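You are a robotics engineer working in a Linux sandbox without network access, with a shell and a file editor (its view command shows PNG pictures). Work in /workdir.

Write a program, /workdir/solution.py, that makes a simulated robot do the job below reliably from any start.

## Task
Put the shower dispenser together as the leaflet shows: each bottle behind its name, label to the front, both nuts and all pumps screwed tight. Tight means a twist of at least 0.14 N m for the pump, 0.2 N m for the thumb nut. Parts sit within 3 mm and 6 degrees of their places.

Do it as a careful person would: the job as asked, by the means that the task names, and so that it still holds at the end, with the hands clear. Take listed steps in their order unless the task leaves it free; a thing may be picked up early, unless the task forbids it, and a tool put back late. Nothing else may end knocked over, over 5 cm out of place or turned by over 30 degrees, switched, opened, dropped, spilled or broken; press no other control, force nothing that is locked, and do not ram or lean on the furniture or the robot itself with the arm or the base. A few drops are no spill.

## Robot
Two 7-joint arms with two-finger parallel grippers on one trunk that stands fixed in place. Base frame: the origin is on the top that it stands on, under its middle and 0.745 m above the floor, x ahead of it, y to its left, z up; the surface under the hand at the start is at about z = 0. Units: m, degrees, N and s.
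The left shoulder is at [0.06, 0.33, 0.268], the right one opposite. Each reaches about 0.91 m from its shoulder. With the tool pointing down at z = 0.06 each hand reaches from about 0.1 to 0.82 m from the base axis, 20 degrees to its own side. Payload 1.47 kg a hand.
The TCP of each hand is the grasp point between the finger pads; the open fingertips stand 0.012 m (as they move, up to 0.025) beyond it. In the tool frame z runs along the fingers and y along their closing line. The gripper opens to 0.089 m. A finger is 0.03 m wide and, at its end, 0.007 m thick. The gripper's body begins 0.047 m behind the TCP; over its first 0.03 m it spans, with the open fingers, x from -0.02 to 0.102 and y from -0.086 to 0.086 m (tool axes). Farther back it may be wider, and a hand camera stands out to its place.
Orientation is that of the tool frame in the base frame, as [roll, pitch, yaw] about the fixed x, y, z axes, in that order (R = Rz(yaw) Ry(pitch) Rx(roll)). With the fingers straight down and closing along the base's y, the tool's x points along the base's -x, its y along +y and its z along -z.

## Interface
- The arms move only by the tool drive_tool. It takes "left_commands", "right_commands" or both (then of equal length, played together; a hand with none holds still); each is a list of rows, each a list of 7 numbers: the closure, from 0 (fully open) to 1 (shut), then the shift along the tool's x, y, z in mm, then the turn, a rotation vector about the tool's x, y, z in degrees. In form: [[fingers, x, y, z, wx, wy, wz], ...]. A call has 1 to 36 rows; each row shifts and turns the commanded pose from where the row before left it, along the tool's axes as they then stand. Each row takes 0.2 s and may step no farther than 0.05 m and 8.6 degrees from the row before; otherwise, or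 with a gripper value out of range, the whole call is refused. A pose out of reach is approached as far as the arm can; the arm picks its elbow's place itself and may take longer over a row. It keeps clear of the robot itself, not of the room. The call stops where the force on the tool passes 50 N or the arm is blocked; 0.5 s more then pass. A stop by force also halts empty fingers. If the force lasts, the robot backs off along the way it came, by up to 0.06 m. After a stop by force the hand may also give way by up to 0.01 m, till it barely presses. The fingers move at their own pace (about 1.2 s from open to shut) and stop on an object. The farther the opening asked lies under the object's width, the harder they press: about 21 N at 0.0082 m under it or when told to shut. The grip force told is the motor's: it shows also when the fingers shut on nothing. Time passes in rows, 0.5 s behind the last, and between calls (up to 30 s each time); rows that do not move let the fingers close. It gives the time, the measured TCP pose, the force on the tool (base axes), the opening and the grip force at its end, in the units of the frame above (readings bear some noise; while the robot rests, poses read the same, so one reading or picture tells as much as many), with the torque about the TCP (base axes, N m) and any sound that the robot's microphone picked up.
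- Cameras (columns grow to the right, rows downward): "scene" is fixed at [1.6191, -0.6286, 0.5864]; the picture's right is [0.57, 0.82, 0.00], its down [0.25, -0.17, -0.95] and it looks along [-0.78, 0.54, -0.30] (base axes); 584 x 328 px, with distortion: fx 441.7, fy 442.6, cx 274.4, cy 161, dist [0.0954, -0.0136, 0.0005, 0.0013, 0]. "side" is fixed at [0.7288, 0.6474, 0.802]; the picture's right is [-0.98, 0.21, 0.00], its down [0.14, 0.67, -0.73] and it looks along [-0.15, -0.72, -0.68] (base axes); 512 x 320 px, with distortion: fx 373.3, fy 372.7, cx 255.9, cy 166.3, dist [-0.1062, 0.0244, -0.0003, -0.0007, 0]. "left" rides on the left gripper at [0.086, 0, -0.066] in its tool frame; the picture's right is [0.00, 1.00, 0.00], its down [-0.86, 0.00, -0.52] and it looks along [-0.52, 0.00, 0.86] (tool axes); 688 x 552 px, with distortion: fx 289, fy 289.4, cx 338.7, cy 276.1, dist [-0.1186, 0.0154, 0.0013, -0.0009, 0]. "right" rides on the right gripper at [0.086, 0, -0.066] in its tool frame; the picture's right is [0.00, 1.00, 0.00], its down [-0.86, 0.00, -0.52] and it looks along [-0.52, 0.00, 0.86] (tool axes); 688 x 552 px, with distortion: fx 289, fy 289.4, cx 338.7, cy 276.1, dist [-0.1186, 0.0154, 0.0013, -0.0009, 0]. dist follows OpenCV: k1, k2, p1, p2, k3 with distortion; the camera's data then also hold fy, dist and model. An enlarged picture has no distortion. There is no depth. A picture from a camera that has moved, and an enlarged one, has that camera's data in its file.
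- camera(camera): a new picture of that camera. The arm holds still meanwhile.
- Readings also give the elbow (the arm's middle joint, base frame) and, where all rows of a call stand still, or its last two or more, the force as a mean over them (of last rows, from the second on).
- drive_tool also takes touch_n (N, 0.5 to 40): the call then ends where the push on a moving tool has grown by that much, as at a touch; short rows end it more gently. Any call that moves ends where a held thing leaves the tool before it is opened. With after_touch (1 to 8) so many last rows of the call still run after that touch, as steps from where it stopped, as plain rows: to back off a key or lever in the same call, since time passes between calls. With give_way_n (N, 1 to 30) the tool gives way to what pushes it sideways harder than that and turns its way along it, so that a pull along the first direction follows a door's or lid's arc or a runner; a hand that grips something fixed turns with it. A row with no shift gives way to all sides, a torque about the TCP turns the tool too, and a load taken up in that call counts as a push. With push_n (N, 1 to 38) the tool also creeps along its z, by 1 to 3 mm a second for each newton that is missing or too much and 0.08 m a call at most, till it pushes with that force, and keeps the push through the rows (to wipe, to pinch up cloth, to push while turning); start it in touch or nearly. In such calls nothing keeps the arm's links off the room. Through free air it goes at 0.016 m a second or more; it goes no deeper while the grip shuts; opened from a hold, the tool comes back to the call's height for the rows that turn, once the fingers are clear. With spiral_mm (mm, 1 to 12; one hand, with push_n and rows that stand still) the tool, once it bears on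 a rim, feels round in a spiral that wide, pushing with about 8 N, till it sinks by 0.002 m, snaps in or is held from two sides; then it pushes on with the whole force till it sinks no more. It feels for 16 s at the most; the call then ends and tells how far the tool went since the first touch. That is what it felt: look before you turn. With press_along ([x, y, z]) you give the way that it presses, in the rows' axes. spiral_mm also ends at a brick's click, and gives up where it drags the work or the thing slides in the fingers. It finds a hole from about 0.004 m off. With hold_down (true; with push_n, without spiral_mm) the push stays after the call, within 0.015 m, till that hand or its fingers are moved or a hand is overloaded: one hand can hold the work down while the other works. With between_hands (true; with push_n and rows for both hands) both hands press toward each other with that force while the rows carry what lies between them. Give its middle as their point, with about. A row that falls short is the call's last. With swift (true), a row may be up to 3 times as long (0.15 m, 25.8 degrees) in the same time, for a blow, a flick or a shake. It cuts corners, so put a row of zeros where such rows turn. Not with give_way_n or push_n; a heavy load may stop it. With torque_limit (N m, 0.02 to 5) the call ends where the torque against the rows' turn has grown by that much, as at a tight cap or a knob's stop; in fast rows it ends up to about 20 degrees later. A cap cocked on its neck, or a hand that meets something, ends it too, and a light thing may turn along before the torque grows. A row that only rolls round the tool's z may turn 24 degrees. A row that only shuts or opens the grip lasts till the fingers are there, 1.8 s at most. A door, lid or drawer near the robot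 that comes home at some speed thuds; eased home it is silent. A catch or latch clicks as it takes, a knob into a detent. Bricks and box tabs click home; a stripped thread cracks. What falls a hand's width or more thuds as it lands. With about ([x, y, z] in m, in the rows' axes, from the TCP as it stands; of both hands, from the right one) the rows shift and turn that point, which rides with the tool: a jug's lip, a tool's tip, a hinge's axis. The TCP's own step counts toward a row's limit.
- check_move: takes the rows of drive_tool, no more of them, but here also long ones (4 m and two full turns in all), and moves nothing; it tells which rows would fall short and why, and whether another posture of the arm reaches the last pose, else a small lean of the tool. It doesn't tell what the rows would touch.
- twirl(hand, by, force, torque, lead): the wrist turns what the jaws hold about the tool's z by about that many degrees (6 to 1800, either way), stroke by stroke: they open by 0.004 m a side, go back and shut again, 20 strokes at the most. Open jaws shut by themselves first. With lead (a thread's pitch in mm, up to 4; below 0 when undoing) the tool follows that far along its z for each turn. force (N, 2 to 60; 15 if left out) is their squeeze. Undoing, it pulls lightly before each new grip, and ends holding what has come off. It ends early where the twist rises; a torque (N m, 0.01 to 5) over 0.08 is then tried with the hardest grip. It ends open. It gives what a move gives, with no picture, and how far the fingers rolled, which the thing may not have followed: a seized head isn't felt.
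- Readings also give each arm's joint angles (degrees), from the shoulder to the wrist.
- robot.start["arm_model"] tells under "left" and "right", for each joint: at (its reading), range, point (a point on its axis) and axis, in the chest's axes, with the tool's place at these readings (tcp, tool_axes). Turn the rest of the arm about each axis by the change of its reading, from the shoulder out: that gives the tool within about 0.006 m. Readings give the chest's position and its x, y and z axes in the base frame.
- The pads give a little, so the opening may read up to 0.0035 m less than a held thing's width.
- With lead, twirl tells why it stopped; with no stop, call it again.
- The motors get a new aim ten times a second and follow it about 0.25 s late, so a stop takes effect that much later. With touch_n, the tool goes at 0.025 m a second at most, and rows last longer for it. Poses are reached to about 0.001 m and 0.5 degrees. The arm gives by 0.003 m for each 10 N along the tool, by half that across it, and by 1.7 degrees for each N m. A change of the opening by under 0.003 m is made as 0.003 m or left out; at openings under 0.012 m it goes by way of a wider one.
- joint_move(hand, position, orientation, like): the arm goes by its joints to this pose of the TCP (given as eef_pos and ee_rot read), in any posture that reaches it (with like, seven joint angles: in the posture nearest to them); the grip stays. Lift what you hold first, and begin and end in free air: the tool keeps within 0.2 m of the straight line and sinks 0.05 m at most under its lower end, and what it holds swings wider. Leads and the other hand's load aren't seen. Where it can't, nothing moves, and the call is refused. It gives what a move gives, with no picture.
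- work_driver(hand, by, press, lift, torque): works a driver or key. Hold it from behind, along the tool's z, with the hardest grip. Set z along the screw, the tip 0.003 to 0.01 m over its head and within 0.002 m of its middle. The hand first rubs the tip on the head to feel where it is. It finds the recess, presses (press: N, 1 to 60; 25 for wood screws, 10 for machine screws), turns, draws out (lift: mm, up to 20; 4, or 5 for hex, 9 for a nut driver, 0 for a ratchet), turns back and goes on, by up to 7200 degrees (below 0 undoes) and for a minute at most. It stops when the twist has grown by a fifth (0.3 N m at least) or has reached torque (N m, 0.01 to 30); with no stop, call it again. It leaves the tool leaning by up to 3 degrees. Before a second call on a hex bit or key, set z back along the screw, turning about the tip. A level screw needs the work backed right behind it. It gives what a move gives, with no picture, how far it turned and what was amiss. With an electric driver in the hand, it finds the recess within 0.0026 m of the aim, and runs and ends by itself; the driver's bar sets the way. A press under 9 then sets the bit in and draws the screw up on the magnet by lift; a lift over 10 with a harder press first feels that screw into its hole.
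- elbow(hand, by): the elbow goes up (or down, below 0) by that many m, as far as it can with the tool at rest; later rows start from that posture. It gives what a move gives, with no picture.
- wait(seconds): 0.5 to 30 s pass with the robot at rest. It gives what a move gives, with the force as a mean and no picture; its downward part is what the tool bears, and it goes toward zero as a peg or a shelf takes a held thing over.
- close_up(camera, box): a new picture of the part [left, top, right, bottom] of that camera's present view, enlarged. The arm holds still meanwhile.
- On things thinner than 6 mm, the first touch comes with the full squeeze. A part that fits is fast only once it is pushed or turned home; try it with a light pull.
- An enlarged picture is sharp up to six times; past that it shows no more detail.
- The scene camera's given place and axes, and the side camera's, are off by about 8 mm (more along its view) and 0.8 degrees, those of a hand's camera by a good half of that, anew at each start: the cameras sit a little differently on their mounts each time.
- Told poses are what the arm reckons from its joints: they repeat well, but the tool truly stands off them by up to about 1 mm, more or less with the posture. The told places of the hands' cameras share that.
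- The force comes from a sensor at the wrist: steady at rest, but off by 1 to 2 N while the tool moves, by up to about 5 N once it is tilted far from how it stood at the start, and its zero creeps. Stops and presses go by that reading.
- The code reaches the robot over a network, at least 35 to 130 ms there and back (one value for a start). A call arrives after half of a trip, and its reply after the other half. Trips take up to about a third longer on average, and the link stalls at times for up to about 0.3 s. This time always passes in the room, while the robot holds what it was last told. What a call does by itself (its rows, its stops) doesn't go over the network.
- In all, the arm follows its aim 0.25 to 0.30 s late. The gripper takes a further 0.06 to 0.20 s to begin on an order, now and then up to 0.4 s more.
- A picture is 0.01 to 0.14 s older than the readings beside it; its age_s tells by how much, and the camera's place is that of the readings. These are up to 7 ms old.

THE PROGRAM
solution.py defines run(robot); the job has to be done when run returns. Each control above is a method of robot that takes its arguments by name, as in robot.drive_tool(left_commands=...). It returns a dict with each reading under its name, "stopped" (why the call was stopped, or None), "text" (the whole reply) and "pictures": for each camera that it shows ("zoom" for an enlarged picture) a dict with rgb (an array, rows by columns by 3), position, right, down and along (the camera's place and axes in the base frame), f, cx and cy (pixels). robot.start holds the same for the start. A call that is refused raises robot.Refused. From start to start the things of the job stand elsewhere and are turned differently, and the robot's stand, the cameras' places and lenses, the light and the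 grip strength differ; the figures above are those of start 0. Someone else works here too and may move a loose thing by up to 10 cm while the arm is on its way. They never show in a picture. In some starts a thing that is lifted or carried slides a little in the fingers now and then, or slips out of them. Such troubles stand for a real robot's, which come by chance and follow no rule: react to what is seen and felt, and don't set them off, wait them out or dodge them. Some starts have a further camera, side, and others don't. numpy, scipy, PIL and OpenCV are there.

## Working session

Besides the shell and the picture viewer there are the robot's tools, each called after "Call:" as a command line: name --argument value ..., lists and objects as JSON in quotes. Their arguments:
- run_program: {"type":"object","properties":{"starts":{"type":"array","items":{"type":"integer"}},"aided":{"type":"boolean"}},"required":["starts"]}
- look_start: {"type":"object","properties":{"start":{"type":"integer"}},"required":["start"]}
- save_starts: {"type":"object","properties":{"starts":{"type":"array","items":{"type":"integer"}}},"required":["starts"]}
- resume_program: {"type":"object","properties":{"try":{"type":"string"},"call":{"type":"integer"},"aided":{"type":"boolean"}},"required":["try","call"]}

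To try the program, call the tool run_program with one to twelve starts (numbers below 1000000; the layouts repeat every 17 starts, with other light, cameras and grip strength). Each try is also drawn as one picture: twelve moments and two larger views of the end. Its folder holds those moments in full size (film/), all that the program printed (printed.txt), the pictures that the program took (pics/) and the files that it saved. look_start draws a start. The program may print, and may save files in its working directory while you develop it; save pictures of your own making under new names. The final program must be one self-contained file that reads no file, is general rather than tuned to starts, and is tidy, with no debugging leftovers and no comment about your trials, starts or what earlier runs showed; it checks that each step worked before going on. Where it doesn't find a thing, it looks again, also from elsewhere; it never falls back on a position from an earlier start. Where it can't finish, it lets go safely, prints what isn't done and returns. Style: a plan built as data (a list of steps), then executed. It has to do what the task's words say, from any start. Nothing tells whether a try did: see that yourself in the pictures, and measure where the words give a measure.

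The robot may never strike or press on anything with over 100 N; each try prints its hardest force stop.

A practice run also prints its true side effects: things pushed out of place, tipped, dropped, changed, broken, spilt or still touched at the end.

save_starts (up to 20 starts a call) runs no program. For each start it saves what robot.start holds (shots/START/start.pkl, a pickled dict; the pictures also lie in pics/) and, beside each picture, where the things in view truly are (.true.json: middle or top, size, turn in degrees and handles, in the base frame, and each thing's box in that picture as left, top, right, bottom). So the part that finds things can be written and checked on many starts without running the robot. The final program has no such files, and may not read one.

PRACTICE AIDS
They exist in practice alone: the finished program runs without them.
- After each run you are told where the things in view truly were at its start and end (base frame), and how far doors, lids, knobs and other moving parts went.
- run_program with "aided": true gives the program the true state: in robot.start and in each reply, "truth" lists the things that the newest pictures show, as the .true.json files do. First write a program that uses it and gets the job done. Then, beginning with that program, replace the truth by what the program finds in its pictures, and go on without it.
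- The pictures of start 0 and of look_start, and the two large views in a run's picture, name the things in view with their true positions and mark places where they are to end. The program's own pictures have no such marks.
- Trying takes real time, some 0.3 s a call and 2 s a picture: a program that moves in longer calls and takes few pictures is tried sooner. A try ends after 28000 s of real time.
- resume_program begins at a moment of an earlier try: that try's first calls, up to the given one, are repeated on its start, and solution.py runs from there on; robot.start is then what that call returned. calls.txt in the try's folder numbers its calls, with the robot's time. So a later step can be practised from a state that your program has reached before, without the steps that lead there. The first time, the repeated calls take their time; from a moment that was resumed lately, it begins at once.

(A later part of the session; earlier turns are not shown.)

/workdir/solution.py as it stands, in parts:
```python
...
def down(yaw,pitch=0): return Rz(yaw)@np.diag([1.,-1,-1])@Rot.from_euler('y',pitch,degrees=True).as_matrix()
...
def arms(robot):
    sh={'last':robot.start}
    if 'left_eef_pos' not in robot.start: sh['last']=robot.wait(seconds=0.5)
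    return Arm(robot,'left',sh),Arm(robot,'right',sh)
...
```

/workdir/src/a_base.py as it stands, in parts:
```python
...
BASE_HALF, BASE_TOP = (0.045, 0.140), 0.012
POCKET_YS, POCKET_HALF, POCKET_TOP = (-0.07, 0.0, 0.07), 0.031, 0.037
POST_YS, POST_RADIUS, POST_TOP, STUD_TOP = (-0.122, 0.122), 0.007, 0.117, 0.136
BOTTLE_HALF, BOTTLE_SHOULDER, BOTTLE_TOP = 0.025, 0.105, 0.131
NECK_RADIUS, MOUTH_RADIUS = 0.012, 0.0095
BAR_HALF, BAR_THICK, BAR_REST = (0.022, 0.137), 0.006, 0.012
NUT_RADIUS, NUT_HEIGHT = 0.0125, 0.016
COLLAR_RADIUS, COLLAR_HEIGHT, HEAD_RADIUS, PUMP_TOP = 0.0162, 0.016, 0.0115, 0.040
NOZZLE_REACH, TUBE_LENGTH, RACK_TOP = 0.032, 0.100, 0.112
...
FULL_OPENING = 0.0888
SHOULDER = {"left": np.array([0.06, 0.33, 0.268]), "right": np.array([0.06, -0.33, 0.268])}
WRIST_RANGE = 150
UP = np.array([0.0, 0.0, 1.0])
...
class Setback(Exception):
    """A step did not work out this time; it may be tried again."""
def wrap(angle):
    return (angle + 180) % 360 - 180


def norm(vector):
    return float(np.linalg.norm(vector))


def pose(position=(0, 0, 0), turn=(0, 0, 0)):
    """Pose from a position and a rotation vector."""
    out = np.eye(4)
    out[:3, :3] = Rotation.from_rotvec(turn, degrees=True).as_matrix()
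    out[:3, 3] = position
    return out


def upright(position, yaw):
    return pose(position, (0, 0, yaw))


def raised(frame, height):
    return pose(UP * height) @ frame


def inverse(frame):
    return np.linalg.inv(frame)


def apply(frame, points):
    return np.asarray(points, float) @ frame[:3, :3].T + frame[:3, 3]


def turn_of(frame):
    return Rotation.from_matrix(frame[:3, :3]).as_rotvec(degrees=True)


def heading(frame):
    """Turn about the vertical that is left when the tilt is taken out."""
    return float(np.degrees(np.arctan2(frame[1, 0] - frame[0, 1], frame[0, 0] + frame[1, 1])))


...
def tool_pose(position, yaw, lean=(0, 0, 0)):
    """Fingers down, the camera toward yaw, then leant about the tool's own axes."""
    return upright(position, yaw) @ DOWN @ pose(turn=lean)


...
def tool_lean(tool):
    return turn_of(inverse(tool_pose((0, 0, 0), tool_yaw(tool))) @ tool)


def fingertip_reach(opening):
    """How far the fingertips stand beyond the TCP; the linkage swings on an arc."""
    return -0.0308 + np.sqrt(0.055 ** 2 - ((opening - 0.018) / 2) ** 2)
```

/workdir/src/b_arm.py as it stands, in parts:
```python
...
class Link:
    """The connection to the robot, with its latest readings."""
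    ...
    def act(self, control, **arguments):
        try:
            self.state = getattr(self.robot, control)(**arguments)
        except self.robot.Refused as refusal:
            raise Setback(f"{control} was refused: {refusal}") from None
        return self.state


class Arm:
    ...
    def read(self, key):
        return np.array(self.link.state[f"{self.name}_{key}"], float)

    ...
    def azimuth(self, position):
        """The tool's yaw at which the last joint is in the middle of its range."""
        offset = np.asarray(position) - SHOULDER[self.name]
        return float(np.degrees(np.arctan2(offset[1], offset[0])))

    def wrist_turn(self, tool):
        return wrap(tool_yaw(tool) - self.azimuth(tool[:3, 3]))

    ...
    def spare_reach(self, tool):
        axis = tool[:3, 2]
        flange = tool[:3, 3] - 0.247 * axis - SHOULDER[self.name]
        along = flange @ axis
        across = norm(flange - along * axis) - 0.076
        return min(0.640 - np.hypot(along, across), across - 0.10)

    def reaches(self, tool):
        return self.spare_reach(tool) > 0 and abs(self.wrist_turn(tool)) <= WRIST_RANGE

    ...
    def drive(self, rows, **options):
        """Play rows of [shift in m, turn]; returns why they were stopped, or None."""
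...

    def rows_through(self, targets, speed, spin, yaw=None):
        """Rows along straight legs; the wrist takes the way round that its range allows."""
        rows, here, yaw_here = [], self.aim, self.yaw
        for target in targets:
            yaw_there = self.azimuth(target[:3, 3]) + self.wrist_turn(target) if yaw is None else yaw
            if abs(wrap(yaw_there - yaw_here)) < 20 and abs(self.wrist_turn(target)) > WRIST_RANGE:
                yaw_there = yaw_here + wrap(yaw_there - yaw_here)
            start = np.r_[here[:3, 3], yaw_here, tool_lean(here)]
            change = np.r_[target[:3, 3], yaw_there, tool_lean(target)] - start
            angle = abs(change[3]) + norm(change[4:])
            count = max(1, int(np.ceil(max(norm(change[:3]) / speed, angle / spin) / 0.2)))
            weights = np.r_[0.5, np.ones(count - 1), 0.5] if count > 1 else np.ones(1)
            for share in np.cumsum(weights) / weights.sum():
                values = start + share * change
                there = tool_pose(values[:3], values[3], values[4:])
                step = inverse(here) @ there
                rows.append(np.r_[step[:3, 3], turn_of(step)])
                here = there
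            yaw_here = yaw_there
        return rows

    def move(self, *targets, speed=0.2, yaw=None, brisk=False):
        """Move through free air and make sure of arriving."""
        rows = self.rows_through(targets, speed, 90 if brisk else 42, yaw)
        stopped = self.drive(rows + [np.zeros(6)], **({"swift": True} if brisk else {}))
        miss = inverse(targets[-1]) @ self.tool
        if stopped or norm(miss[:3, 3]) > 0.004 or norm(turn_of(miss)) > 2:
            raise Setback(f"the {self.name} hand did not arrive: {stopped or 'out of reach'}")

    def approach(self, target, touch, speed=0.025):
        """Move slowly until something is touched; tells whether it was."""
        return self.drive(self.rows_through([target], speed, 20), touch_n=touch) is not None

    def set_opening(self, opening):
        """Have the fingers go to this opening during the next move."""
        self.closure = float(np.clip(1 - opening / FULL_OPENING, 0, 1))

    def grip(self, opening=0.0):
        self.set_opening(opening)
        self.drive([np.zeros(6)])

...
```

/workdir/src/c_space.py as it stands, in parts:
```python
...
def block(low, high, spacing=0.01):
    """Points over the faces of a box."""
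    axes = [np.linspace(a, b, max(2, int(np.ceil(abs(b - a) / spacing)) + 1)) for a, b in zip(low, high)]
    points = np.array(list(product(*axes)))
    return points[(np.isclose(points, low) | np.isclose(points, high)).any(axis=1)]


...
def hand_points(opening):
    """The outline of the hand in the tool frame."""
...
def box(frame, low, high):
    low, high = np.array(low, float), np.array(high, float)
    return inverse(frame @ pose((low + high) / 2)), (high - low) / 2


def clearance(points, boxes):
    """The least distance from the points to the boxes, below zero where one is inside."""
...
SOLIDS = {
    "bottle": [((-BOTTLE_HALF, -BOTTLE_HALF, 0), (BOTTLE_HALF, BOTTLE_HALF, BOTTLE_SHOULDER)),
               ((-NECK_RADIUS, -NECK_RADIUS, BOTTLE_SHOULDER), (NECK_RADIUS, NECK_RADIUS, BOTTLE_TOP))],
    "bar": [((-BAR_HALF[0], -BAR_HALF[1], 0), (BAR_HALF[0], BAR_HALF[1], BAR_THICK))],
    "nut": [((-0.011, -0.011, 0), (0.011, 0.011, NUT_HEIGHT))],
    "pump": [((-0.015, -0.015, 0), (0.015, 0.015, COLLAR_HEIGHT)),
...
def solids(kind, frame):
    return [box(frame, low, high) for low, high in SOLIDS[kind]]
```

View /workdir/v/a.png

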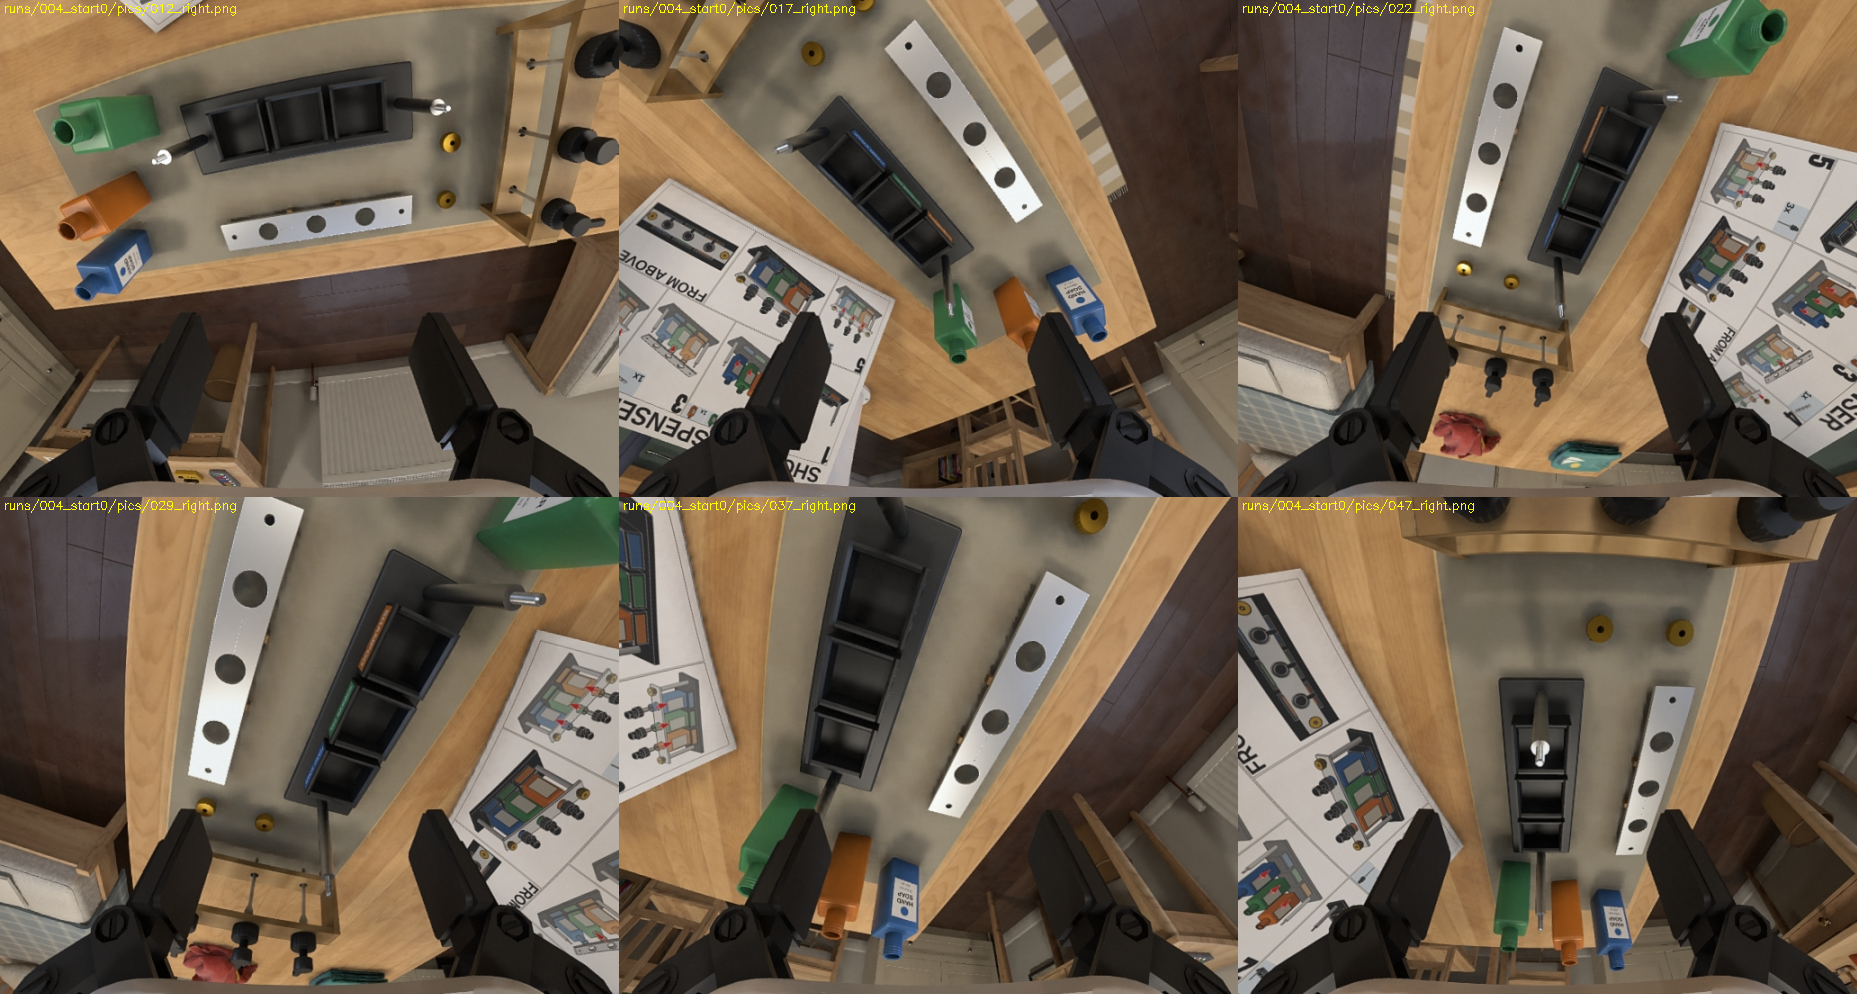

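```bash
cd /workdir && cat > src/f_hands.py <<'EOF'


# ---------------------------------------------------------------- picking up and setting down

@dataclass(frozen=True)
class Handle:
    """Where a kind of part is gripped."""
    width: float
    opening: float
    lowest: float
    yaws: tuple


HANDLES = {
    "bottle": Handle(2 * NECK_RADIUS, 0.050, BOTTLE_SHOULDER + 0.0015, tuple(range(-180, 180, 15))),
    "bar": Handle(2 * BAR_HALF[0], 0.062, -0.004, (-90, 90)),
    "nut": Handle(2 * NUT_RADIUS, 0.042, 0.003, tuple(range(-180, 180, 15))),
    "pump": Handle(2 * COLLAR_RADIUS, 0.048, 0.0035, (0, 180)),
}


def hold_of(kind, yaw, lean=0.0):
    """The tool's pose in the frame of the part that it holds."""
    handle, angle = HANDLES[kind], np.radians(lean)
    height = handle.lowest + 0.008 * np.cos(angle) + 0.015 * abs(np.sin(angle))
    return tool_pose((0, 0, height), yaw, (0, lean, 0)) @ pose((0, 0, 0.008 - fingertip_reach(handle.width)))


def backed(tool, distance):
    return tool @ pose((0, 0, -distance))


@dataclass
class Grasp:
    arm: Arm
    hold: np.ndarray
    goal: np.ndarray


class Hands:
    def __init__(self, link, bench):
        self.bench = bench
        self.arms = [Arm(link, "right"), Arm(link, "left")]
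        self.load = None

    def use(self, arm):
        for other in self.arms:
            if other is not arm:
                self.park(other)

    def park(self, arm):
        spot = np.array([0.33, 0.50 * arm.side, 0.36])
        if norm(arm.position - spot) > 0.02:
            self.travel(arm, tool_pose(spot, arm.azimuth(spot)))

    def travel(self, arm, target, hold=None):
        """Rise just enough to clear everything, cross over and come down."""
        points = hand_points(max(arm.opening, FULL_OPENING * (1 - arm.closure)))
        if hold is not None:
            points = np.vstack([points, apply(inverse(hold), outline(self.load.kind))])
        boxes = self.bench.obstacles(without=self.load if hold is not None else None)
        start, heights = arm.aim, (arm.aim[2, 3], target[2, 3])
        for height in np.arange(max(heights), 0.42, 0.015):
            first, last = raised(start, height - heights[0]), raised(target, height - heights[1])
            legs = [first, *arm.detour(first, last), last]
            if all(clearance(apply(tool, points), boxes) > 0.012 for tool in arm.sweep(legs)):
                break
        else:
            legs = [start, *arm.detour(start, target), target]
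        arm.move(*legs, target, brisk=hold is None, speed=0.3 if hold is None else 0.15)

    def choose(self, part, goals):
        """The arm and hold with the most room and reach both where the part is and where it goes."""
        handle = HANDLES[part.kind]
        points, boxes = hand_points(handle.opening), self.bench.obstacles(without=part)
        options = []
        for yaw, lean in product(handle.yaws, (0, 10, -10, 20, -20, 30, -30)):
            hold = hold_of(part.kind, yaw, lean)
            pick = part.frame @ hold
            for arm, goal in product(self.arms, goals):
                place = goal @ hold
                poses = [pick, raised(pick, 0.15), place, raised(place, 0.13)]
                if all(arm.reaches(tool) for tool in poses):
                    cost = abs(lean) / 10 + max(0, 0.08 - min(map(arm.spare_reach, poses))) * 25
                    cost += sum((arm.wrist_turn(tool) / 170) ** 2 for tool in (pick, place))
                    cost += 0.5 * arm.side * -np.sign(pick[1, 3] + place[1, 3]) * min(1, abs(pick[1, 3]) / 0.1)
                    if part.kind == "bottle":
                        cost += (yaw / 50) ** 2
                    options.append((cost, Grasp(arm, hold, goal)))
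        best = (np.inf, None)
        for cost, grasp in sorted(options, key=lambda option: option[0]):
            if cost >= best[0]:
                break
            pick, place = part.frame @ grasp.hold, grasp.goal @ grasp.hold
            path = [backed(pick, distance) for distance in (0, 0.02, 0.05, 0.08, 0.12)]
            path += [raised(pick, height) for height in (0.03, 0.06, 0.1)] + [place, raised(place, 0.03)]
            beside = points[points[:, 2] < fingertip_reach(handle.opening) - 0.012]
            room = min(clearance(apply(tool, beside), boxes) for tool in path)
            if room > 0.002:
                best = min(best, (cost + max(0, 0.012 - room) * 400, grasp), key=lambda option: option[0])
        if best[1] is None:
            raise Setback(f"no hand can get at the {part.name}")
        return best[1]

    def holds(self, arm, part):
        return abs(arm.opening - HANDLES[part.kind].width) < 0.005

    def take(self, part, goals):
        """Pick the part up from where it is seen to be just before."""
        handle = HANDLES[part.kind]
        for _ in range(4):
            grasp, expected = self.choose(part, goals(part)), part.frame
            arm = grasp.arm
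            self.use(arm)
            arm.set_opening(handle.opening)
            self.travel(arm, backed(part.frame @ grasp.hold, 0.075))
            self.bench.relocate(part, arm, self)
            change = inverse(expected) @ part.frame
            if norm(change[:3, 3]) < 0.008 and norm(turn_of(change)) < 12:
                break
        else:
            raise Setback(f"the {part.name} is not seen in one place twice")
        pick = part.frame @ grasp.hold
        arm.move(backed(pick, 0.035))
        if arm.approach(pick, touch=5):
            arm.move(backed(arm.aim, 0.06))
            raise Setback(f"the fingers met something on the way to the {part.name}")
        arm.grip()
        if not self.holds(arm, part):
            arm.grip(handle.opening)
            arm.move(backed(arm.aim, 0.06))
            raise Setback(f"the fingers did not close on the {part.name}")
        self.load = part
        grasp.hold = inverse(part.frame) @ arm.tool
        return grasp

    def carry(self, grasp, height):
        """Bring the load over its goal, lined up by how it is seen to sit in the fingers."""
        arm, part = grasp.arm, self.load
        lift = TUBE_LENGTH + 0.015 if part.kind == "pump" else 0.03
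        arm.move(raised(arm.aim, lift), speed=0.08)
        self.travel(arm, raised(grasp.goal @ grasp.hold, height), grasp.hold)
        if not self.holds(arm, part):
            raise Setback(f"the {part.name} slipped out of the fingers")
        grasp.hold = self.bench.in_hand(part, arm, grasp.hold)

    def lower(self, grasp, start, slack, spiral):
        """Set the load down on its goal; returns how far short of it the load stays."""
        arm, place = grasp.arm, grasp.goal @ grasp.hold
        arm.move(raised(place, start), speed=0.08)
        arm.approach(raised(place, -0.003), touch=3, speed=0.015)
        if arm.position[2] - place[2, 3] > slack:
            downward = arm.aim[:3, :3].T @ -UP
            arm.drive([np.zeros(6)] * 3, push_n=4, spiral_mm=spiral, press_along=downward.tolist())
        return arm.position[2] - place[2, 3]

    def release(self, grasp):
        arm, part = grasp.arm, self.load
        part.frame, self.load = grasp.goal, None
        arm.grip(HANDLES[part.kind].width + 0.012)
        arm.move(backed(arm.aim, 0.06))
EOF
cat > src/g_job.py <<'EOF'


# ---------------------------------------------------------------- the job

@dataclass(frozen=True)
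class Thread:
    pitch: float
    travel: float
    twist: float


THREADS = {"nut": Thread(0.001, 1950, 0.3), "pump": Thread(0.003, 714, 0.22)}


class Job:
    def __init__(self, robot):
        self.link = Link(robot)
        self.bench = Bench(self.link)
        self.hands = Hands(self.link, self.bench)

    def survey(self):
        self.bench.survey(self.hands)

    def stand_bottle(self, name):
        part = self.bench.parts[name]
        goal = self.bench.holder @ pose((0, self.bench.pockets[name], BASE_TOP))
        grasp = self.hands.take(part, lambda part: [goal])
        self.hands.carry(grasp, 0.05)
        short = self.hands.lower(grasp, 0.032, 0.004, 3)
        if short > 0.008:
            raise Setback(f"the {name} does not go into its pocket")
        self.hands.release(grasp)
        self.bench.confirm(part, grasp.arm)

    def lay_bar(self):
        part = self.bench.parts["locking bar"]
        turn = 180 * round(heading(inverse(self.bench.holder) @ part.frame) / 180)
        goal = self.bench.holder @ upright((0, 0, POST_TOP), turn)
        grasp = self.hands.take(part, lambda part: [goal])
        self.hands.carry(grasp, 0.045)
        short = self.hands.lower(grasp, 0.032, 0.008, 2)
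        if short > 0.009:
            raise Setback("the bar does not go over the necks and studs")
        self.hands.release(grasp)
        self.bench.confirm(part, grasp.arm)

    def fit_nut(self, index):
        part = self.bench.parts[f"thumb nut {index + 1}"]
        seat = (0, POST_YS[index], POST_TOP + BAR_THICK + 0.0055)
        goals = [self.bench.holder @ upright(seat, yaw) for yaw in range(0, 360, 45)]
        grasp = self.hands.take(part, lambda part: goals)
        self.hands.carry(grasp, 0.03)
        short = self.hands.lower(grasp, 0.012, 0.002, 3)
        if short > 0.003:
            raise Setback(f"{part.name} does not go on its stud")
        self.hands.release(grasp)
        self.bench.confirm(part, grasp.arm)

    def fit_pump(self, index):
        part = self.bench.parts[f"pump {index + 1}"]
        seat = (0, POCKET_YS[index], BASE_TOP + BOTTLE_TOP - 0.0058)
        goal = self.bench.holder @ upright(seat, wrap(THREADS["pump"].travel))
        grasp = self.hands.take(part, lambda part: [goal])
        self.hands.carry(grasp, TUBE_LENGTH + 0.025)
        grasp.arm.move(raised(grasp.goal @ grasp.hold, TUBE_LENGTH + 0.012))
        if grasp.arm.approach(raised(grasp.goal @ grasp.hold, TUBE_LENGTH - 0.005), touch=2):
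            raise Setback(f"the tube of {part.name} does not go into the neck")
        short = self.hands.lower(grasp, 0.011, 0.002, 2)
        if short > 0.003:
            raise Setback(f"{part.name} does not go on its neck")
        self.hands.release(grasp)
        self.bench.confirm(part, grasp.arm)

    def screw(self, name):
        """Turn a fitted nut or pump down, stroke by stroke, and tighten it."""
        part = self.bench.parts[name]
        thread, handle = THREADS[part.kind], HANDLES[part.kind]
        centre = (part.frame @ hold_of(part.kind, 0))[:3, 3]
        arm = max(self.hands.arms, key=lambda arm: min(arm.spare_reach(tool_pose(centre, 0)), 0.03)
                  - 0.01 * norm(arm.position - centre))
        self.hands.use(arm)
        middle, turned = arm.azimuth(centre), 0.0
        arm.set_opening(handle.width + 0.012)
        while turned < thread.travel + 400:
            yaw = middle + 135
            if part.kind == "pump":
                nozzle = heading(part.frame) - turned
                yaw = min(yaw, nozzle + 15 + 180 * np.floor((yaw + 15 - nozzle) / 180))
            sunk = min(turned, thread.travel) / 360 * thread.pitch
            tool = tool_pose(centre - UP * sunk, yaw)
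            if not turned:
                self.hands.travel(arm, raised(tool, 0.045))
            elif part.kind == "pump":
                arm.move(raised(arm.aim, 0.042), raised(tool, 0.042), yaw=None, brisk=True)
            else:
                arm.move(tool, yaw=yaw, brisk=True)
            if (not turned or part.kind == "pump") and arm.approach(tool, touch=5):
                raise Setback(f"the fingers met something beside {name}")
            idle = arm.read("moment")[2]
            arm.grip()
            if not self.hands.holds(arm, part):
                raise Setback(f"the fingers did not close on {name}")
            stroke, rows = yaw - (middle - 135), []
            while stroke > 1:
                ahead = thread.travel - turned - sum(row[5] for row in rows)
                step = min(stroke, 20 if ahead > 60 or part.kind == "nut" else 5)
                rows.append(np.array([0, 0, step / 360 * thread.pitch, 0, 0, step]))
                stroke -= step
            stopped = arm.drive(rows, torque_limit=0.15)
            turned += yaw - arm.yaw
            if stopped:
                break
            arm.grip(handle.width + 0.012)
        else:
            raise Setback(f"{name} does not take the thread")
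        print(name, "seats after", round(turned))
        if part.kind == "nut":
            arm.run("twirl", hand=arm.name, by=90, force=15, torque=thread.twist, lead=1)
            arm.set_opening(arm.opening)
        else:
            for _ in range(12):
                arm.drive([np.array([0, 0, 0, 0, 0, 2.0])] + [np.zeros(6)] * 2)
                if arm.read("moment")[2] - idle > thread.twist - 0.03:
                    break
            turned = turned
        arm.grip(handle.width + 0.012)
        arm.move(raised(arm.aim, 0.06))
        part.frame = raised(part.frame, -thread.travel / 360 * thread.pitch) @ pose(turn=(0, 0, -turned))
        self.bench.confirm(part, arm)

    def finish(self):
        self.bench.inspect(self.hands)
        for arm in self.hands.arms:
            self.hands.park(arm)

    def recover(self):
        for arm in self.hands.arms:
            if arm.closure > 0.9:
                arm.grip(arm.opening + 0.015)
            if arm.position[2] < 0.25:
                arm.move(raised(arm.aim, 0.26 - arm.position[2]))
        self.hands.load = None


PLAN = [("survey the bench", Job.survey, ())]
PLAN += [(f"stand the {name} behind its name", Job.stand_bottle, (name,)) for name in BOTTLES]
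PLAN += [("lay the bar over the necks", Job.lay_bar, ())]
for number in range(2):
    PLAN += [(f"fit thumb nut {number + 1}", Job.fit_nut, (number,)),
             (f"screw thumb nut {number + 1} tight", Job.screw, (f"thumb nut {number + 1}",))]
for number in range(3):
    PLAN += [(f"fit pump {number + 1}", Job.fit_pump, (number,)),
             (f"screw pump {number + 1} tight", Job.screw, (f"pump {number + 1}",))]
PLAN += [("look the work over and clear the hands", Job.finish, ())]


def run(robot):
    job = Job(robot)
    for position, (title, action, arguments) in enumerate(PLAN):
        for _ in range(3):
            try:
                action(job, *arguments)
                print("done:", title)
                break
            except Setback as setback:
                print(f"{title}: {setback}")
                job.recover()
        else:
            print("NOT DONE:", "; ".join(step[0] for step in PLAN[position:]))
            return
EOF
cat > dev_truth_bench.py <<'EOF'


BOTTLES = ("shampoo bottle", "shower gel bottle", "hand soap bottle")


@dataclass
class Part:
    name: str
    kind: str
    frame: np.ndarray = None


def true_frame(t):
    c = np.array(t["centre"], float); yaw = t["yaw"] - 90; z = t["foot_top_z"][0]
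    if t["name"] == "pump":
        return upright((c[0], c[1], t["foot_top_z"][1] - PUMP_TOP), yaw) @ pose((-0.0077, 0, 0))
    return upright((c[0], c[1], z), yaw)


class Bench:
    def __init__(self, link):
        self.link = link
        self.parts = {}
        self.holder = None
        self.pockets = dict(zip(BOTTLES, POCKET_YS))

    def snap(self, arm, tag):
        TAG[0] = tag
        return self.link.act("camera", camera=arm.name)["truth"]

    def obstacles(self, without=None):
        boxes = solids("holder", self.holder) + solids("rack", self.holder @ upright((0.045, 0.27, 0), 90))
        boxes.append(box(self.holder, (-1, -1, -0.1), (1, 1, 0)))
        boxes.append(box(self.holder, (-0.5, -0.5, 0), (-0.125, 0.5, 0.20)))
        boxes.append(box(self.holder, (-0.5, -0.5, 0), (-0.16, 0.5, 0.27)))
        for part in self.parts.values():
            if part is not without:
                boxes += solids(part.kind, part.frame)
        return boxes

    def survey(self, hands):
        things = self.link.robot.start["truth"]
        self.holder = true_frame([t for t in things if t["name"] == "dispenser holder"][0])
        seen = {}
        for arm in hands.arms[::-1]:
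            hands.use(arm)
            for k, turn in enumerate((135, 45, -45, -135)):
                spot = apply(self.holder, (0.05, 0.08 * arm.side, (0.30, 0.24)[k % 2]))
                hands.travel(arm, tool_pose(spot, arm.azimuth(spot) + turn))
                for t in self.snap(arm, "survey"):
                    seen[(t["name"], tuple(np.round(t["centre"], 2)) if t["name"] in ("pump", "thumb nut") else 0)] = t
        for name, kind in [(b, "bottle") for b in BOTTLES] + [("locking bar", "bar"), ("thumb nut", "nut"), ("pump", "pump")]:
            frames = sorted((true_frame(t) for t in seen.values() if t["name"] == name), key=lambda f: (inverse(self.holder) @ f)[0, 3])
            for k, frame in enumerate(frames):
                n = f"{name} {k + 1}" if kind in ("nut", "pump") else name
                self.parts[n] = Part(n, kind, frame)

    def nearest(self, part, things, frame):
        mine = [t for t in things if part.name.startswith(t["name"])]
        if not mine:
            return None
        return min(mine, key=lambda t: norm(true_frame(t)[:3, 3] - frame[:3, 3]))

    def relocate(self, part, arm, hands):
        t = self.nearest(part, self.snap(arm, "hover " + part.name) + self.link.act("camera", camera="scene")["truth"], part.frame)
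        if t is None:
            raise Setback("not seen")
        print("   hover", part.name, t["centre"], t["yaw"], t.get("tilt"), "moved %.1f" % (1000 * norm(true_frame(t)[:3, 3] - part.frame[:3, 3])))
        if t.get("tilt", 0) > 10:
            raise Setback("it is not upright")
        part.frame = true_frame(t)

    def in_hand(self, part, arm, hold):
        expected = arm.tool @ inverse(hold)
        t = self.nearest(part, self.snap(arm, "held " + part.name), expected)
        if t is None:
            return hold
        d = inverse(arm.tool @ inverse(hold)) @ true_frame(t)
        print("   held", part.name, np.round(d[:3, 3] * 1000, 1), round(heading(d), 1), "tilt", t.get("tilt"))
        if norm(d[:3, 3]) > 0.002:
            return inverse(pose(d[:3, 3])) @ hold
        return hold

    def confirm(self, part, arm):
        t = self.nearest(part, self.snap(arm, "placed " + part.name), part.frame)
        if t is not None:
            d = inverse(part.frame) @ true_frame(t)
            print("   placed", part.name, np.round(d[:3, 3] * 1000, 1), round(heading(d), 1), "tilt", t.get("tilt"))

    def inspect(self, hands):
        arm = max(hands.arms, key=lambda a: -norm(a.position - self.holder[:3, 3]))
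        for y in (-0.06, 0.06):
            hands.travel(arm, self.holder @ tool_pose((0.03, y, 0.25), 0))
            self.snap(arm, "inspect")
EOF
cat > dev_log.py <<'EOF'


# ==== dev only
import json as _json, traceback as _tb, time as _time
TAG = [""]
_count = [0]
_act = Link.act
def _logged(self, control, **arguments):
    _count[0] += 1
    log = open("log.txt", "a")
    try:
        r = _act(self, control, **arguments)
    except Setback as s:
        print(_count[0], control, "REFUSED", s, file=log); raise
    h = arguments.get("hand") or arguments.get("camera") or ("left" if "left_commands" in arguments else "right")
    if r.get("pictures"):
        with open("truth.jsonl", "a") as f:
            f.write(_json.dumps({"call": _count[0], "tag": TAG[0], "cams": list(r["pictures"]), "cam": h, "truth": r.get("truth"),
                "state": {k: v for k, v in r.items() if k.startswith(("left_", "right_"))}}, default=lambda o: np.asarray(o).tolist()) + "\n")
        print(_count[0], control, h, TAG[0], file=log)
    elif h + "_eef_pos" in r:
        ex = [x for x in r["text"].split("\n") if not x.startswith(("t:", "left_", "right_", "chest", "left joints", "right joints"))]
        rows = arguments.get(h + "_commands", [])
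        opts = {k: (np.round(v, 2).tolist()) for k, v in arguments.items() if not k.endswith("_commands") and k not in ("hand",)}
        print(_count[0], "%.0f" % r.get("t", 0), h[0], control[:5], len(rows), opts or "", r[h + "_eef_pos"], r[h + "_ee_rot"], "F", r[h + "_contact_force"], "M", r[h + "_moment"],
              "op", r[h + "_opening"], r[h + "_finger_force"], "j", [round(x) for x in r[h + "_joint angles"]][::2], " | ".join(ex), file=log)
    return r
Link.act = _logged
_print = print
def print(*a, **k):
    if "file" not in k:
        _print(*a, file=open("log.txt", "a"))
        a = (f"[{_count[0]}]",) + a
    _print(*a, **k)
_run = run
def run(robot):
    t0 = _time.time()
    try:
        _run(robot)
    except Exception:
        print(_tb.format_exc())
    print("real time", round(_time.time() - t0), "cpu", round(_time.process_time()))
EOF
python3 - <<'EOF'
import re
s=open('/workdir/src/b_arm.py').read()
old=s[s.index("    def rows_through"):s.index("    def move(")]
new='''    def detour(self, first, last):
        """A waypoint that keeps a wide swing from passing close to the shoulder."""
        ends = [tool[:2, 3] - SHOULDER[self.name][:2] for tool in (first, last)]
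        middle = (ends[0] + ends[1]) / 2
        radius = min(map(norm, ends))
        if norm(middle) > min(radius, 0.33) - 0.01:
            return []
        spot = np.r_[SHOULDER[self.name][:2] + middle * radius / norm(middle), first[2, 3]]
        turn = (self.wrist_turn(first) + self.wrist_turn(last)) / 2
        return [tool_pose(spot, self.azimuth(spot) + turn, (tool_lean(first) + tool_lean(last)) / 2)]

    def sweep(self, targets, speed=0.1, spin=60, yaw=None):
        """Poses a row apart along straight legs; the wrist takes the way round that its range allows."""
        poses, here, yaw_here = [], self.aim, self.yaw
        for target in targets:
            yaw_there = self.azimuth(target[:3, 3]) + self.wrist_turn(target) if yaw is None else yaw
            if abs(wrap(yaw_there - yaw_here)) < 20 and abs(self.wrist_turn(target)) > WRIST_RANGE:
                yaw_there = yaw_here + wrap(yaw_there - yaw_here)
            start = np.r_[here[:3, 3], yaw_here, tool_lean(here)]
            change = np.r_[target[:3, 3], yaw_there, tool_lean(target)] - start
            angle = abs(change[3]) + norm(change[4:])
            count = int(np.ceil(max(norm(change[:3]) / speed, angle / spin) / 0.2 - 1e-4))
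            weights = np.r_[0.5, np.ones(count - 1), 0.5] if count > 1 else np.ones(count)
            for share in np.cumsum(weights) / weights.sum():
                values = start + share * change
                poses.append(tool_pose(values[:3], values[3], values[4:]))
            here, yaw_here = target, yaw_there
        return poses

    def rows_through(self, targets, speed, spin, yaw=None):
        poses = [self.aim, *self.sweep(targets, speed, spin, yaw)]
        steps = [inverse(here) @ there for here, there in zip(poses, poses[1:])]
        return [np.r_[step[:3, 3], turn_of(step)] for step in steps]

'''
open('/workdir/src/b_arm.py','w').write(s.replace(old,new))
s=open('/workdir/src/c_space.py').read()
s+='''

def outline(kind):
    return np.vstack([block(low, high, 0.015) for low, high in SOLIDS[kind]])
'''
open('/workdir/src/c_space.py','w').write(s)
s=open('/workdir/src/f_hands.py').read()
s=s.replace("for tool in arm.sweep(legs)):","for tool in arm.sweep(legs)\n                   if tool[2, 3] > height - 0.001):")
open('/workdir/src/f_hands.py','w').write(s)
EOF
cat src/a_base.py src/b_arm.py src/c_space.py dev_truth_bench.py src/f_hands.py src/g_job.py dev_log.py > solution.py && python3 -c "import solution"
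```

```text
(no output)
```

Call:
run_program --starts '[1]' --aided true

```text
start 1: the program ran to its end; ended at 4 s after 1 calls; force stops 0; side effects: none; picture: runs/014_start1/film.png
truly, at the start (base frame, m): shampoo bottle middle [0.56, -0.188, 0.075], turned 96.0 degrees; shower gel bottle middle [0.47, -0.13, 0.075], turned 82.0 degrees; hand soap bottle middle [0.65, -0.246, 0.075], turned 94.0 degrees; locking bar middle [0.655, 0.07, 0.024], turned 90.0 degrees; pump middle [0.635, 0.347, 0.091], turned -180.0 degrees; pump middle [0.56, 0.347, 0.091], turned -180.0 degrees; pump middle [0.485, 0.347, 0.091], turned -180.0 degrees; thumb nut middle [0.631, 0.269, 0.017], turned -164.0 degrees; thumb nut middle [0.553, 0.275, 0.017], turned -91.0 degrees; dispenser holder middle [0.515, 0.07, 0.077], turned 90.0 degrees; shower dispenser leaflet middle [0.271, 0.178, 0.133], turned 98.0 degrees; beige work board middle [0.56, 0.07, 0.061], turned 90.0 degrees
truly, at the end (base frame, m): shampoo bottle middle [0.56, -0.188, 0.075], turned 96.0 degrees; shower gel bottle middle [0.47, -0.13, 0.075], turned 82.0 degrees; hand soap bottle middle [0.65, -0.246, 0.075], turned 94.0 degrees; locking bar middle [0.655, 0.07, 0.024], turned 90.0 degrees; pump middle [0.635, 0.347, 0.091], turned -180.0 degrees; pump middle [0.56, 0.347, 0.091], turned -180.0 degrees; pump middle [0.485, 0.347, 0.091], turned -180.0 degrees; thumb nut middle [0.631, 0.269, 0.017], turned -164.0 degrees; thumb nut middle [0.553, 0.275, 0.017], turned -91.0 degrees
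[1] Traceback (most recent call last):
  File "solution.py", line 789, in run
    _run(robot)
    ~~~~^^^^^^^
  File "solution.py", line 742, in run
    action(job, *arguments)
    ~~~~~~^^^^^^^^^^^^^^^^^
  File "solution.py", line 602, in survey
    self.bench.survey(self.hands)
    ~~~~~~~~~~~~~~~~~^^^^^^^^^^^^
  File "solution.py", line 370, in survey
    hands.use(arm)
    ~~~~~~~~~^^^^^
  File "solution.py", line 467, in use
    self.park(other)
    ~~~~~~~~~^^^^^^^
  File "solution.py", line 472, in park
    self.travel(arm, tool_pose(spot, arm.azimuth(spot)))
    ~~~~~~~~~~~^^^^^^^^^^^^^^^^^^^^^^^^^^^^^^^^^^^^^^^^^
  File "solution.py", line 489, in travel
    arm.move(*legs, target, brisk=hold is None, speed=0.3 if hold is None else 0.15)
    ~~~~~~~~^^^^^^^^^^^^^^^^^^^^^^^^^^^^^^^^^^^^^^^^^^^^^^^^^^^^^^^^^^^^^^^^^^^^^^^^
  File "solution.py", line 227, in move
    stopped = self.drive(rows + [np.zeros(6)], **({"swift": True} if brisk else {}))
  File "solution.py", line 179, in drive
    stopped = self.run("drive_tool", **{f"{self.name}_commands": commands}, **options)["stopped"]
              ~~~~~~~~^^^^^^^^^^^^^^^^^^^^^^^^^^^^^^^^^^^^^^^^^^^^^^^^^^^^^^^^^^^^^^^^
  File "solution.py", line 169, in run
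    reply = self.link.act(control, **arguments)
  File "solution.py", line 774, in _logged
    opts = {k: (np.round(v, 2).tolist()) for k, v in arguments.items() if not k.endswith("_commands") and k not in ("hand",)}
                ~~~~~~~~^^^^^^
    return _wrapfunc(a, 'round', decimals=decimals, out=out)
    return _wrapit(obj, method, *args, **kwds)
    result = getattr(arr, method)(*args, **kwds)
numpy._core._exceptions._UFuncOutputCastingError: Cannot cast ufunc 'multiply' output from dtype('float64') to dtype('bool') with casting rule 'same_kind'

[1] real time 2 cpu 1
```

```bash
cd /workdir && sed -i 's/np.round(v, 2).tolist()/np.round(np.array(v, float), 2).tolist()/' dev_log.py && cat src/a_base.py src/b_arm.py src/c_space.py dev_truth_bench.py src/f_hands.py src/g_job.py dev_log.py > solution.py
```

```text
(no output)
```

Call:
run_program --starts '[1,6]' --aided true

```text
start 1: the program ran to its end; ended at 8 s after 3 calls; force stops 0; side effects: none; picture: runs/015_start1/film.png
truly, at the start (base frame, m): shampoo bottle middle [0.56, -0.188, 0.075], turned 96.0 degrees; shower gel bottle middle [0.47, -0.13, 0.075], turned 82.0 degrees; hand soap bottle middle [0.65, -0.246, 0.075], turned 94.0 degrees; locking bar middle [0.655, 0.07, 0.024], turned 90.0 degrees; pump middle [0.635, 0.347, 0.091], turned -180.0 degrees; pump middle [0.56, 0.347, 0.091], turned -180.0 degrees; pump middle [0.485, 0.347, 0.091], turned -180.0 degrees; thumb nut middle [0.631, 0.269, 0.017], turned -164.0 degrees; thumb nut middle [0.553, 0.275, 0.017], turned -91.0 degrees; dispenser holder middle [0.515, 0.07, 0.077], turned 90.0 degrees; shower dispenser leaflet middle [0.271, 0.178, 0.133], turned 98.0 degrees; beige work board middle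 [0.56, 0.07, 0.061], turned 90.0 degrees
truly, at the end (base frame, m): shampoo bottle middle [0.56, -0.188, 0.075], turned 96.0 degrees; shower gel bottle middle [0.47, -0.13, 0.075], turned 82.0 degrees; hand soap bottle middle [0.65, -0.246, 0.075], turned 94.0 degrees; locking bar middle [0.655, 0.07, 0.024], turned 90.0 degrees; pump middle [0.635, 0.347, 0.091], turned -180.0 degrees; pump middle [0.56, 0.347, 0.091], turned -180.0 degrees; pump middle [0.485, 0.347, 0.091], turned -180.0 degrees; thumb nut middle [0.631, 0.269, 0.017], turned -164.0 degrees; thumb nut middle [0.553, 0.275, 0.017], turned -91.0 degrees; dispenser holder middle [0.515, 0.07, 0.077], turned 90.0 degrees; beige work board middle [0.56, 0.07, 0.061], turned 90.0 degrees; shower dispenser leaflet middle [0.271, 0.178, 0.133], turned 98.0 degrees
[3] Traceback (most recent call last):
  File "solution.py", line 789, in run
    _run(robot)
    ~~~~^^^^^^^
  File "solution.py", line 742, in run
    action(job, *arguments)
    ~~~~~~^^^^^^^^^^^^^^^^^
  File "solution.py", line 602, in survey
    self.bench.survey(self.hands)
    ~~~~~~~~~~~~~~~~~^^^^^^^^^^^^
  File "solution.py", line 373, in survey
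    hands.travel(arm, tool_pose(spot, arm.azimuth(spot) + turn))
    ~~~~~~~~~~~~^^^^^^^^^^^^^^^^^^^^^^^^^^^^^^^^^^^^^^^^^^^^^^^^
  File "solution.py", line 476, in travel
    points = hand_points(max(arm.opening, FULL_OPENING * (1 - arm.closure)))
                             ^^^^^^^^^^^
  File "solution.py", line 141, in opening
    return float(self.read("opening"))
                 ~~~~~~~~~^^^^^^^^^^^
  File "solution.py", line 128, in read
    return np.array(self.link.state[f"{self.name}_{key}"], float)
                    ~~~~~~~~~~~~~~~^^^^^^^^^^^^^^^^^^^^^^
KeyError: 'left_opening'

[3] real time 5 cpu 1

start 6: the program ran to its end; ended at 8 s after 3 calls; force stops 0; side effects: none; picture: runs/015_start6/film.png
truly, at the start (base frame, m): shampoo bottle middle [0.263, -0.175, 0.075], turned 51.0 degrees; shower gel bottle middle [0.221, -0.064, 0.075], turned 56.0 degrees; hand soap bottle middle [0.286, -0.28, 0.075], turned 49.0 degrees; locking bar middle [0.513, -0.06, 0.024], turned 45.0 degrees; pump middle [0.695, 0.15, 0.091], turned 135.0 degrees; pump middle [0.642, 0.203, 0.091], turned 135.0 degrees; pump middle [0.588, 0.256, 0.091], turned 135.0 degrees; thumb nut middle [0.644, 0.093, 0.017], turned 11.0 degrees; thumb nut middle [0.587, 0.134, 0.017], turned 45.0 degrees; shower dispenser leaflet middle [0.269, 0.297, 0.133], turned 67.0 degrees; dispenser holder middle [0.414, 0.039, 0.077], turned 45.0 degrees; beige work board middle [0.445, 0.007, 0.061], turned 45.0 degrees
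truly, at the end (base frame, m): shampoo bottle middle [0.263, -0.175, 0.075], turned 51.0 degrees; shower gel bottle middle [0.221, -0.064, 0.075], turned 56.0 degrees; hand soap bottle middle [0.286, -0.28, 0.075], turned 49.0 degrees; locking bar middle [0.513, -0.06, 0.024], turned 45.0 degrees; pump middle [0.695, 0.15, 0.091], turned 135.0 degrees; pump middle [0.642, 0.203, 0.091], turned 135.0 degrees; pump middle [0.588, 0.256, 0.091], turned 135.0 degrees; thumb nut middle [0.644, 0.093, 0.017], turned 11.0 degrees; thumb nut middle [0.587, 0.134, 0.017], turned 45.0 degrees; dispenser holder middle [0.414, 0.039, 0.077], turned 45.0 degrees; beige work board middle [0.445, 0.007, 0.061], turned 45.0 degrees; shower dispenser leaflet middle [0.269, 0.297, 0.133], turned 67.0 degrees
[3] Traceback (most recent call last):
  File "solution.py", line 789, in run
    _run(robot)
    ~~~~^^^^^^^
  File "solution.py", line 742, in run
    action(job, *arguments)
    ~~~~~~^^^^^^^^^^^^^^^^^
  File "solution.py", line 602, in survey
    self.bench.survey(self.hands)
    ~~~~~~~~~~~~~~~~~^^^^^^^^^^^^
  File "solution.py", line 373, in survey
    hands.travel(arm, tool_pose(spot, arm.azimuth(spot) + turn))
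    ~~~~~~~~~~~~^^^^^^^^^^^^^^^^^^^^^^^^^^^^^^^^^^^^^^^^^^^^^^^^
  File "solution.py", line 476, in travel
    points = hand_points(max(arm.opening, FULL_OPENING * (1 - arm.closure)))
                             ^^^^^^^^^^^
  File "solution.py", line 141, in opening
    return float(self.read("opening"))
                 ~~~~~~~~~^^^^^^^^^^^
  File "solution.py", line 128, in read
    return np.array(self.link.state[f"{self.name}_{key}"], float)
                    ~~~~~~~~~~~~~~~^^^^^^^^^^^^^^^^^^^^^^
KeyError: 'left_opening'

[3] real time 5 cpu 1
```

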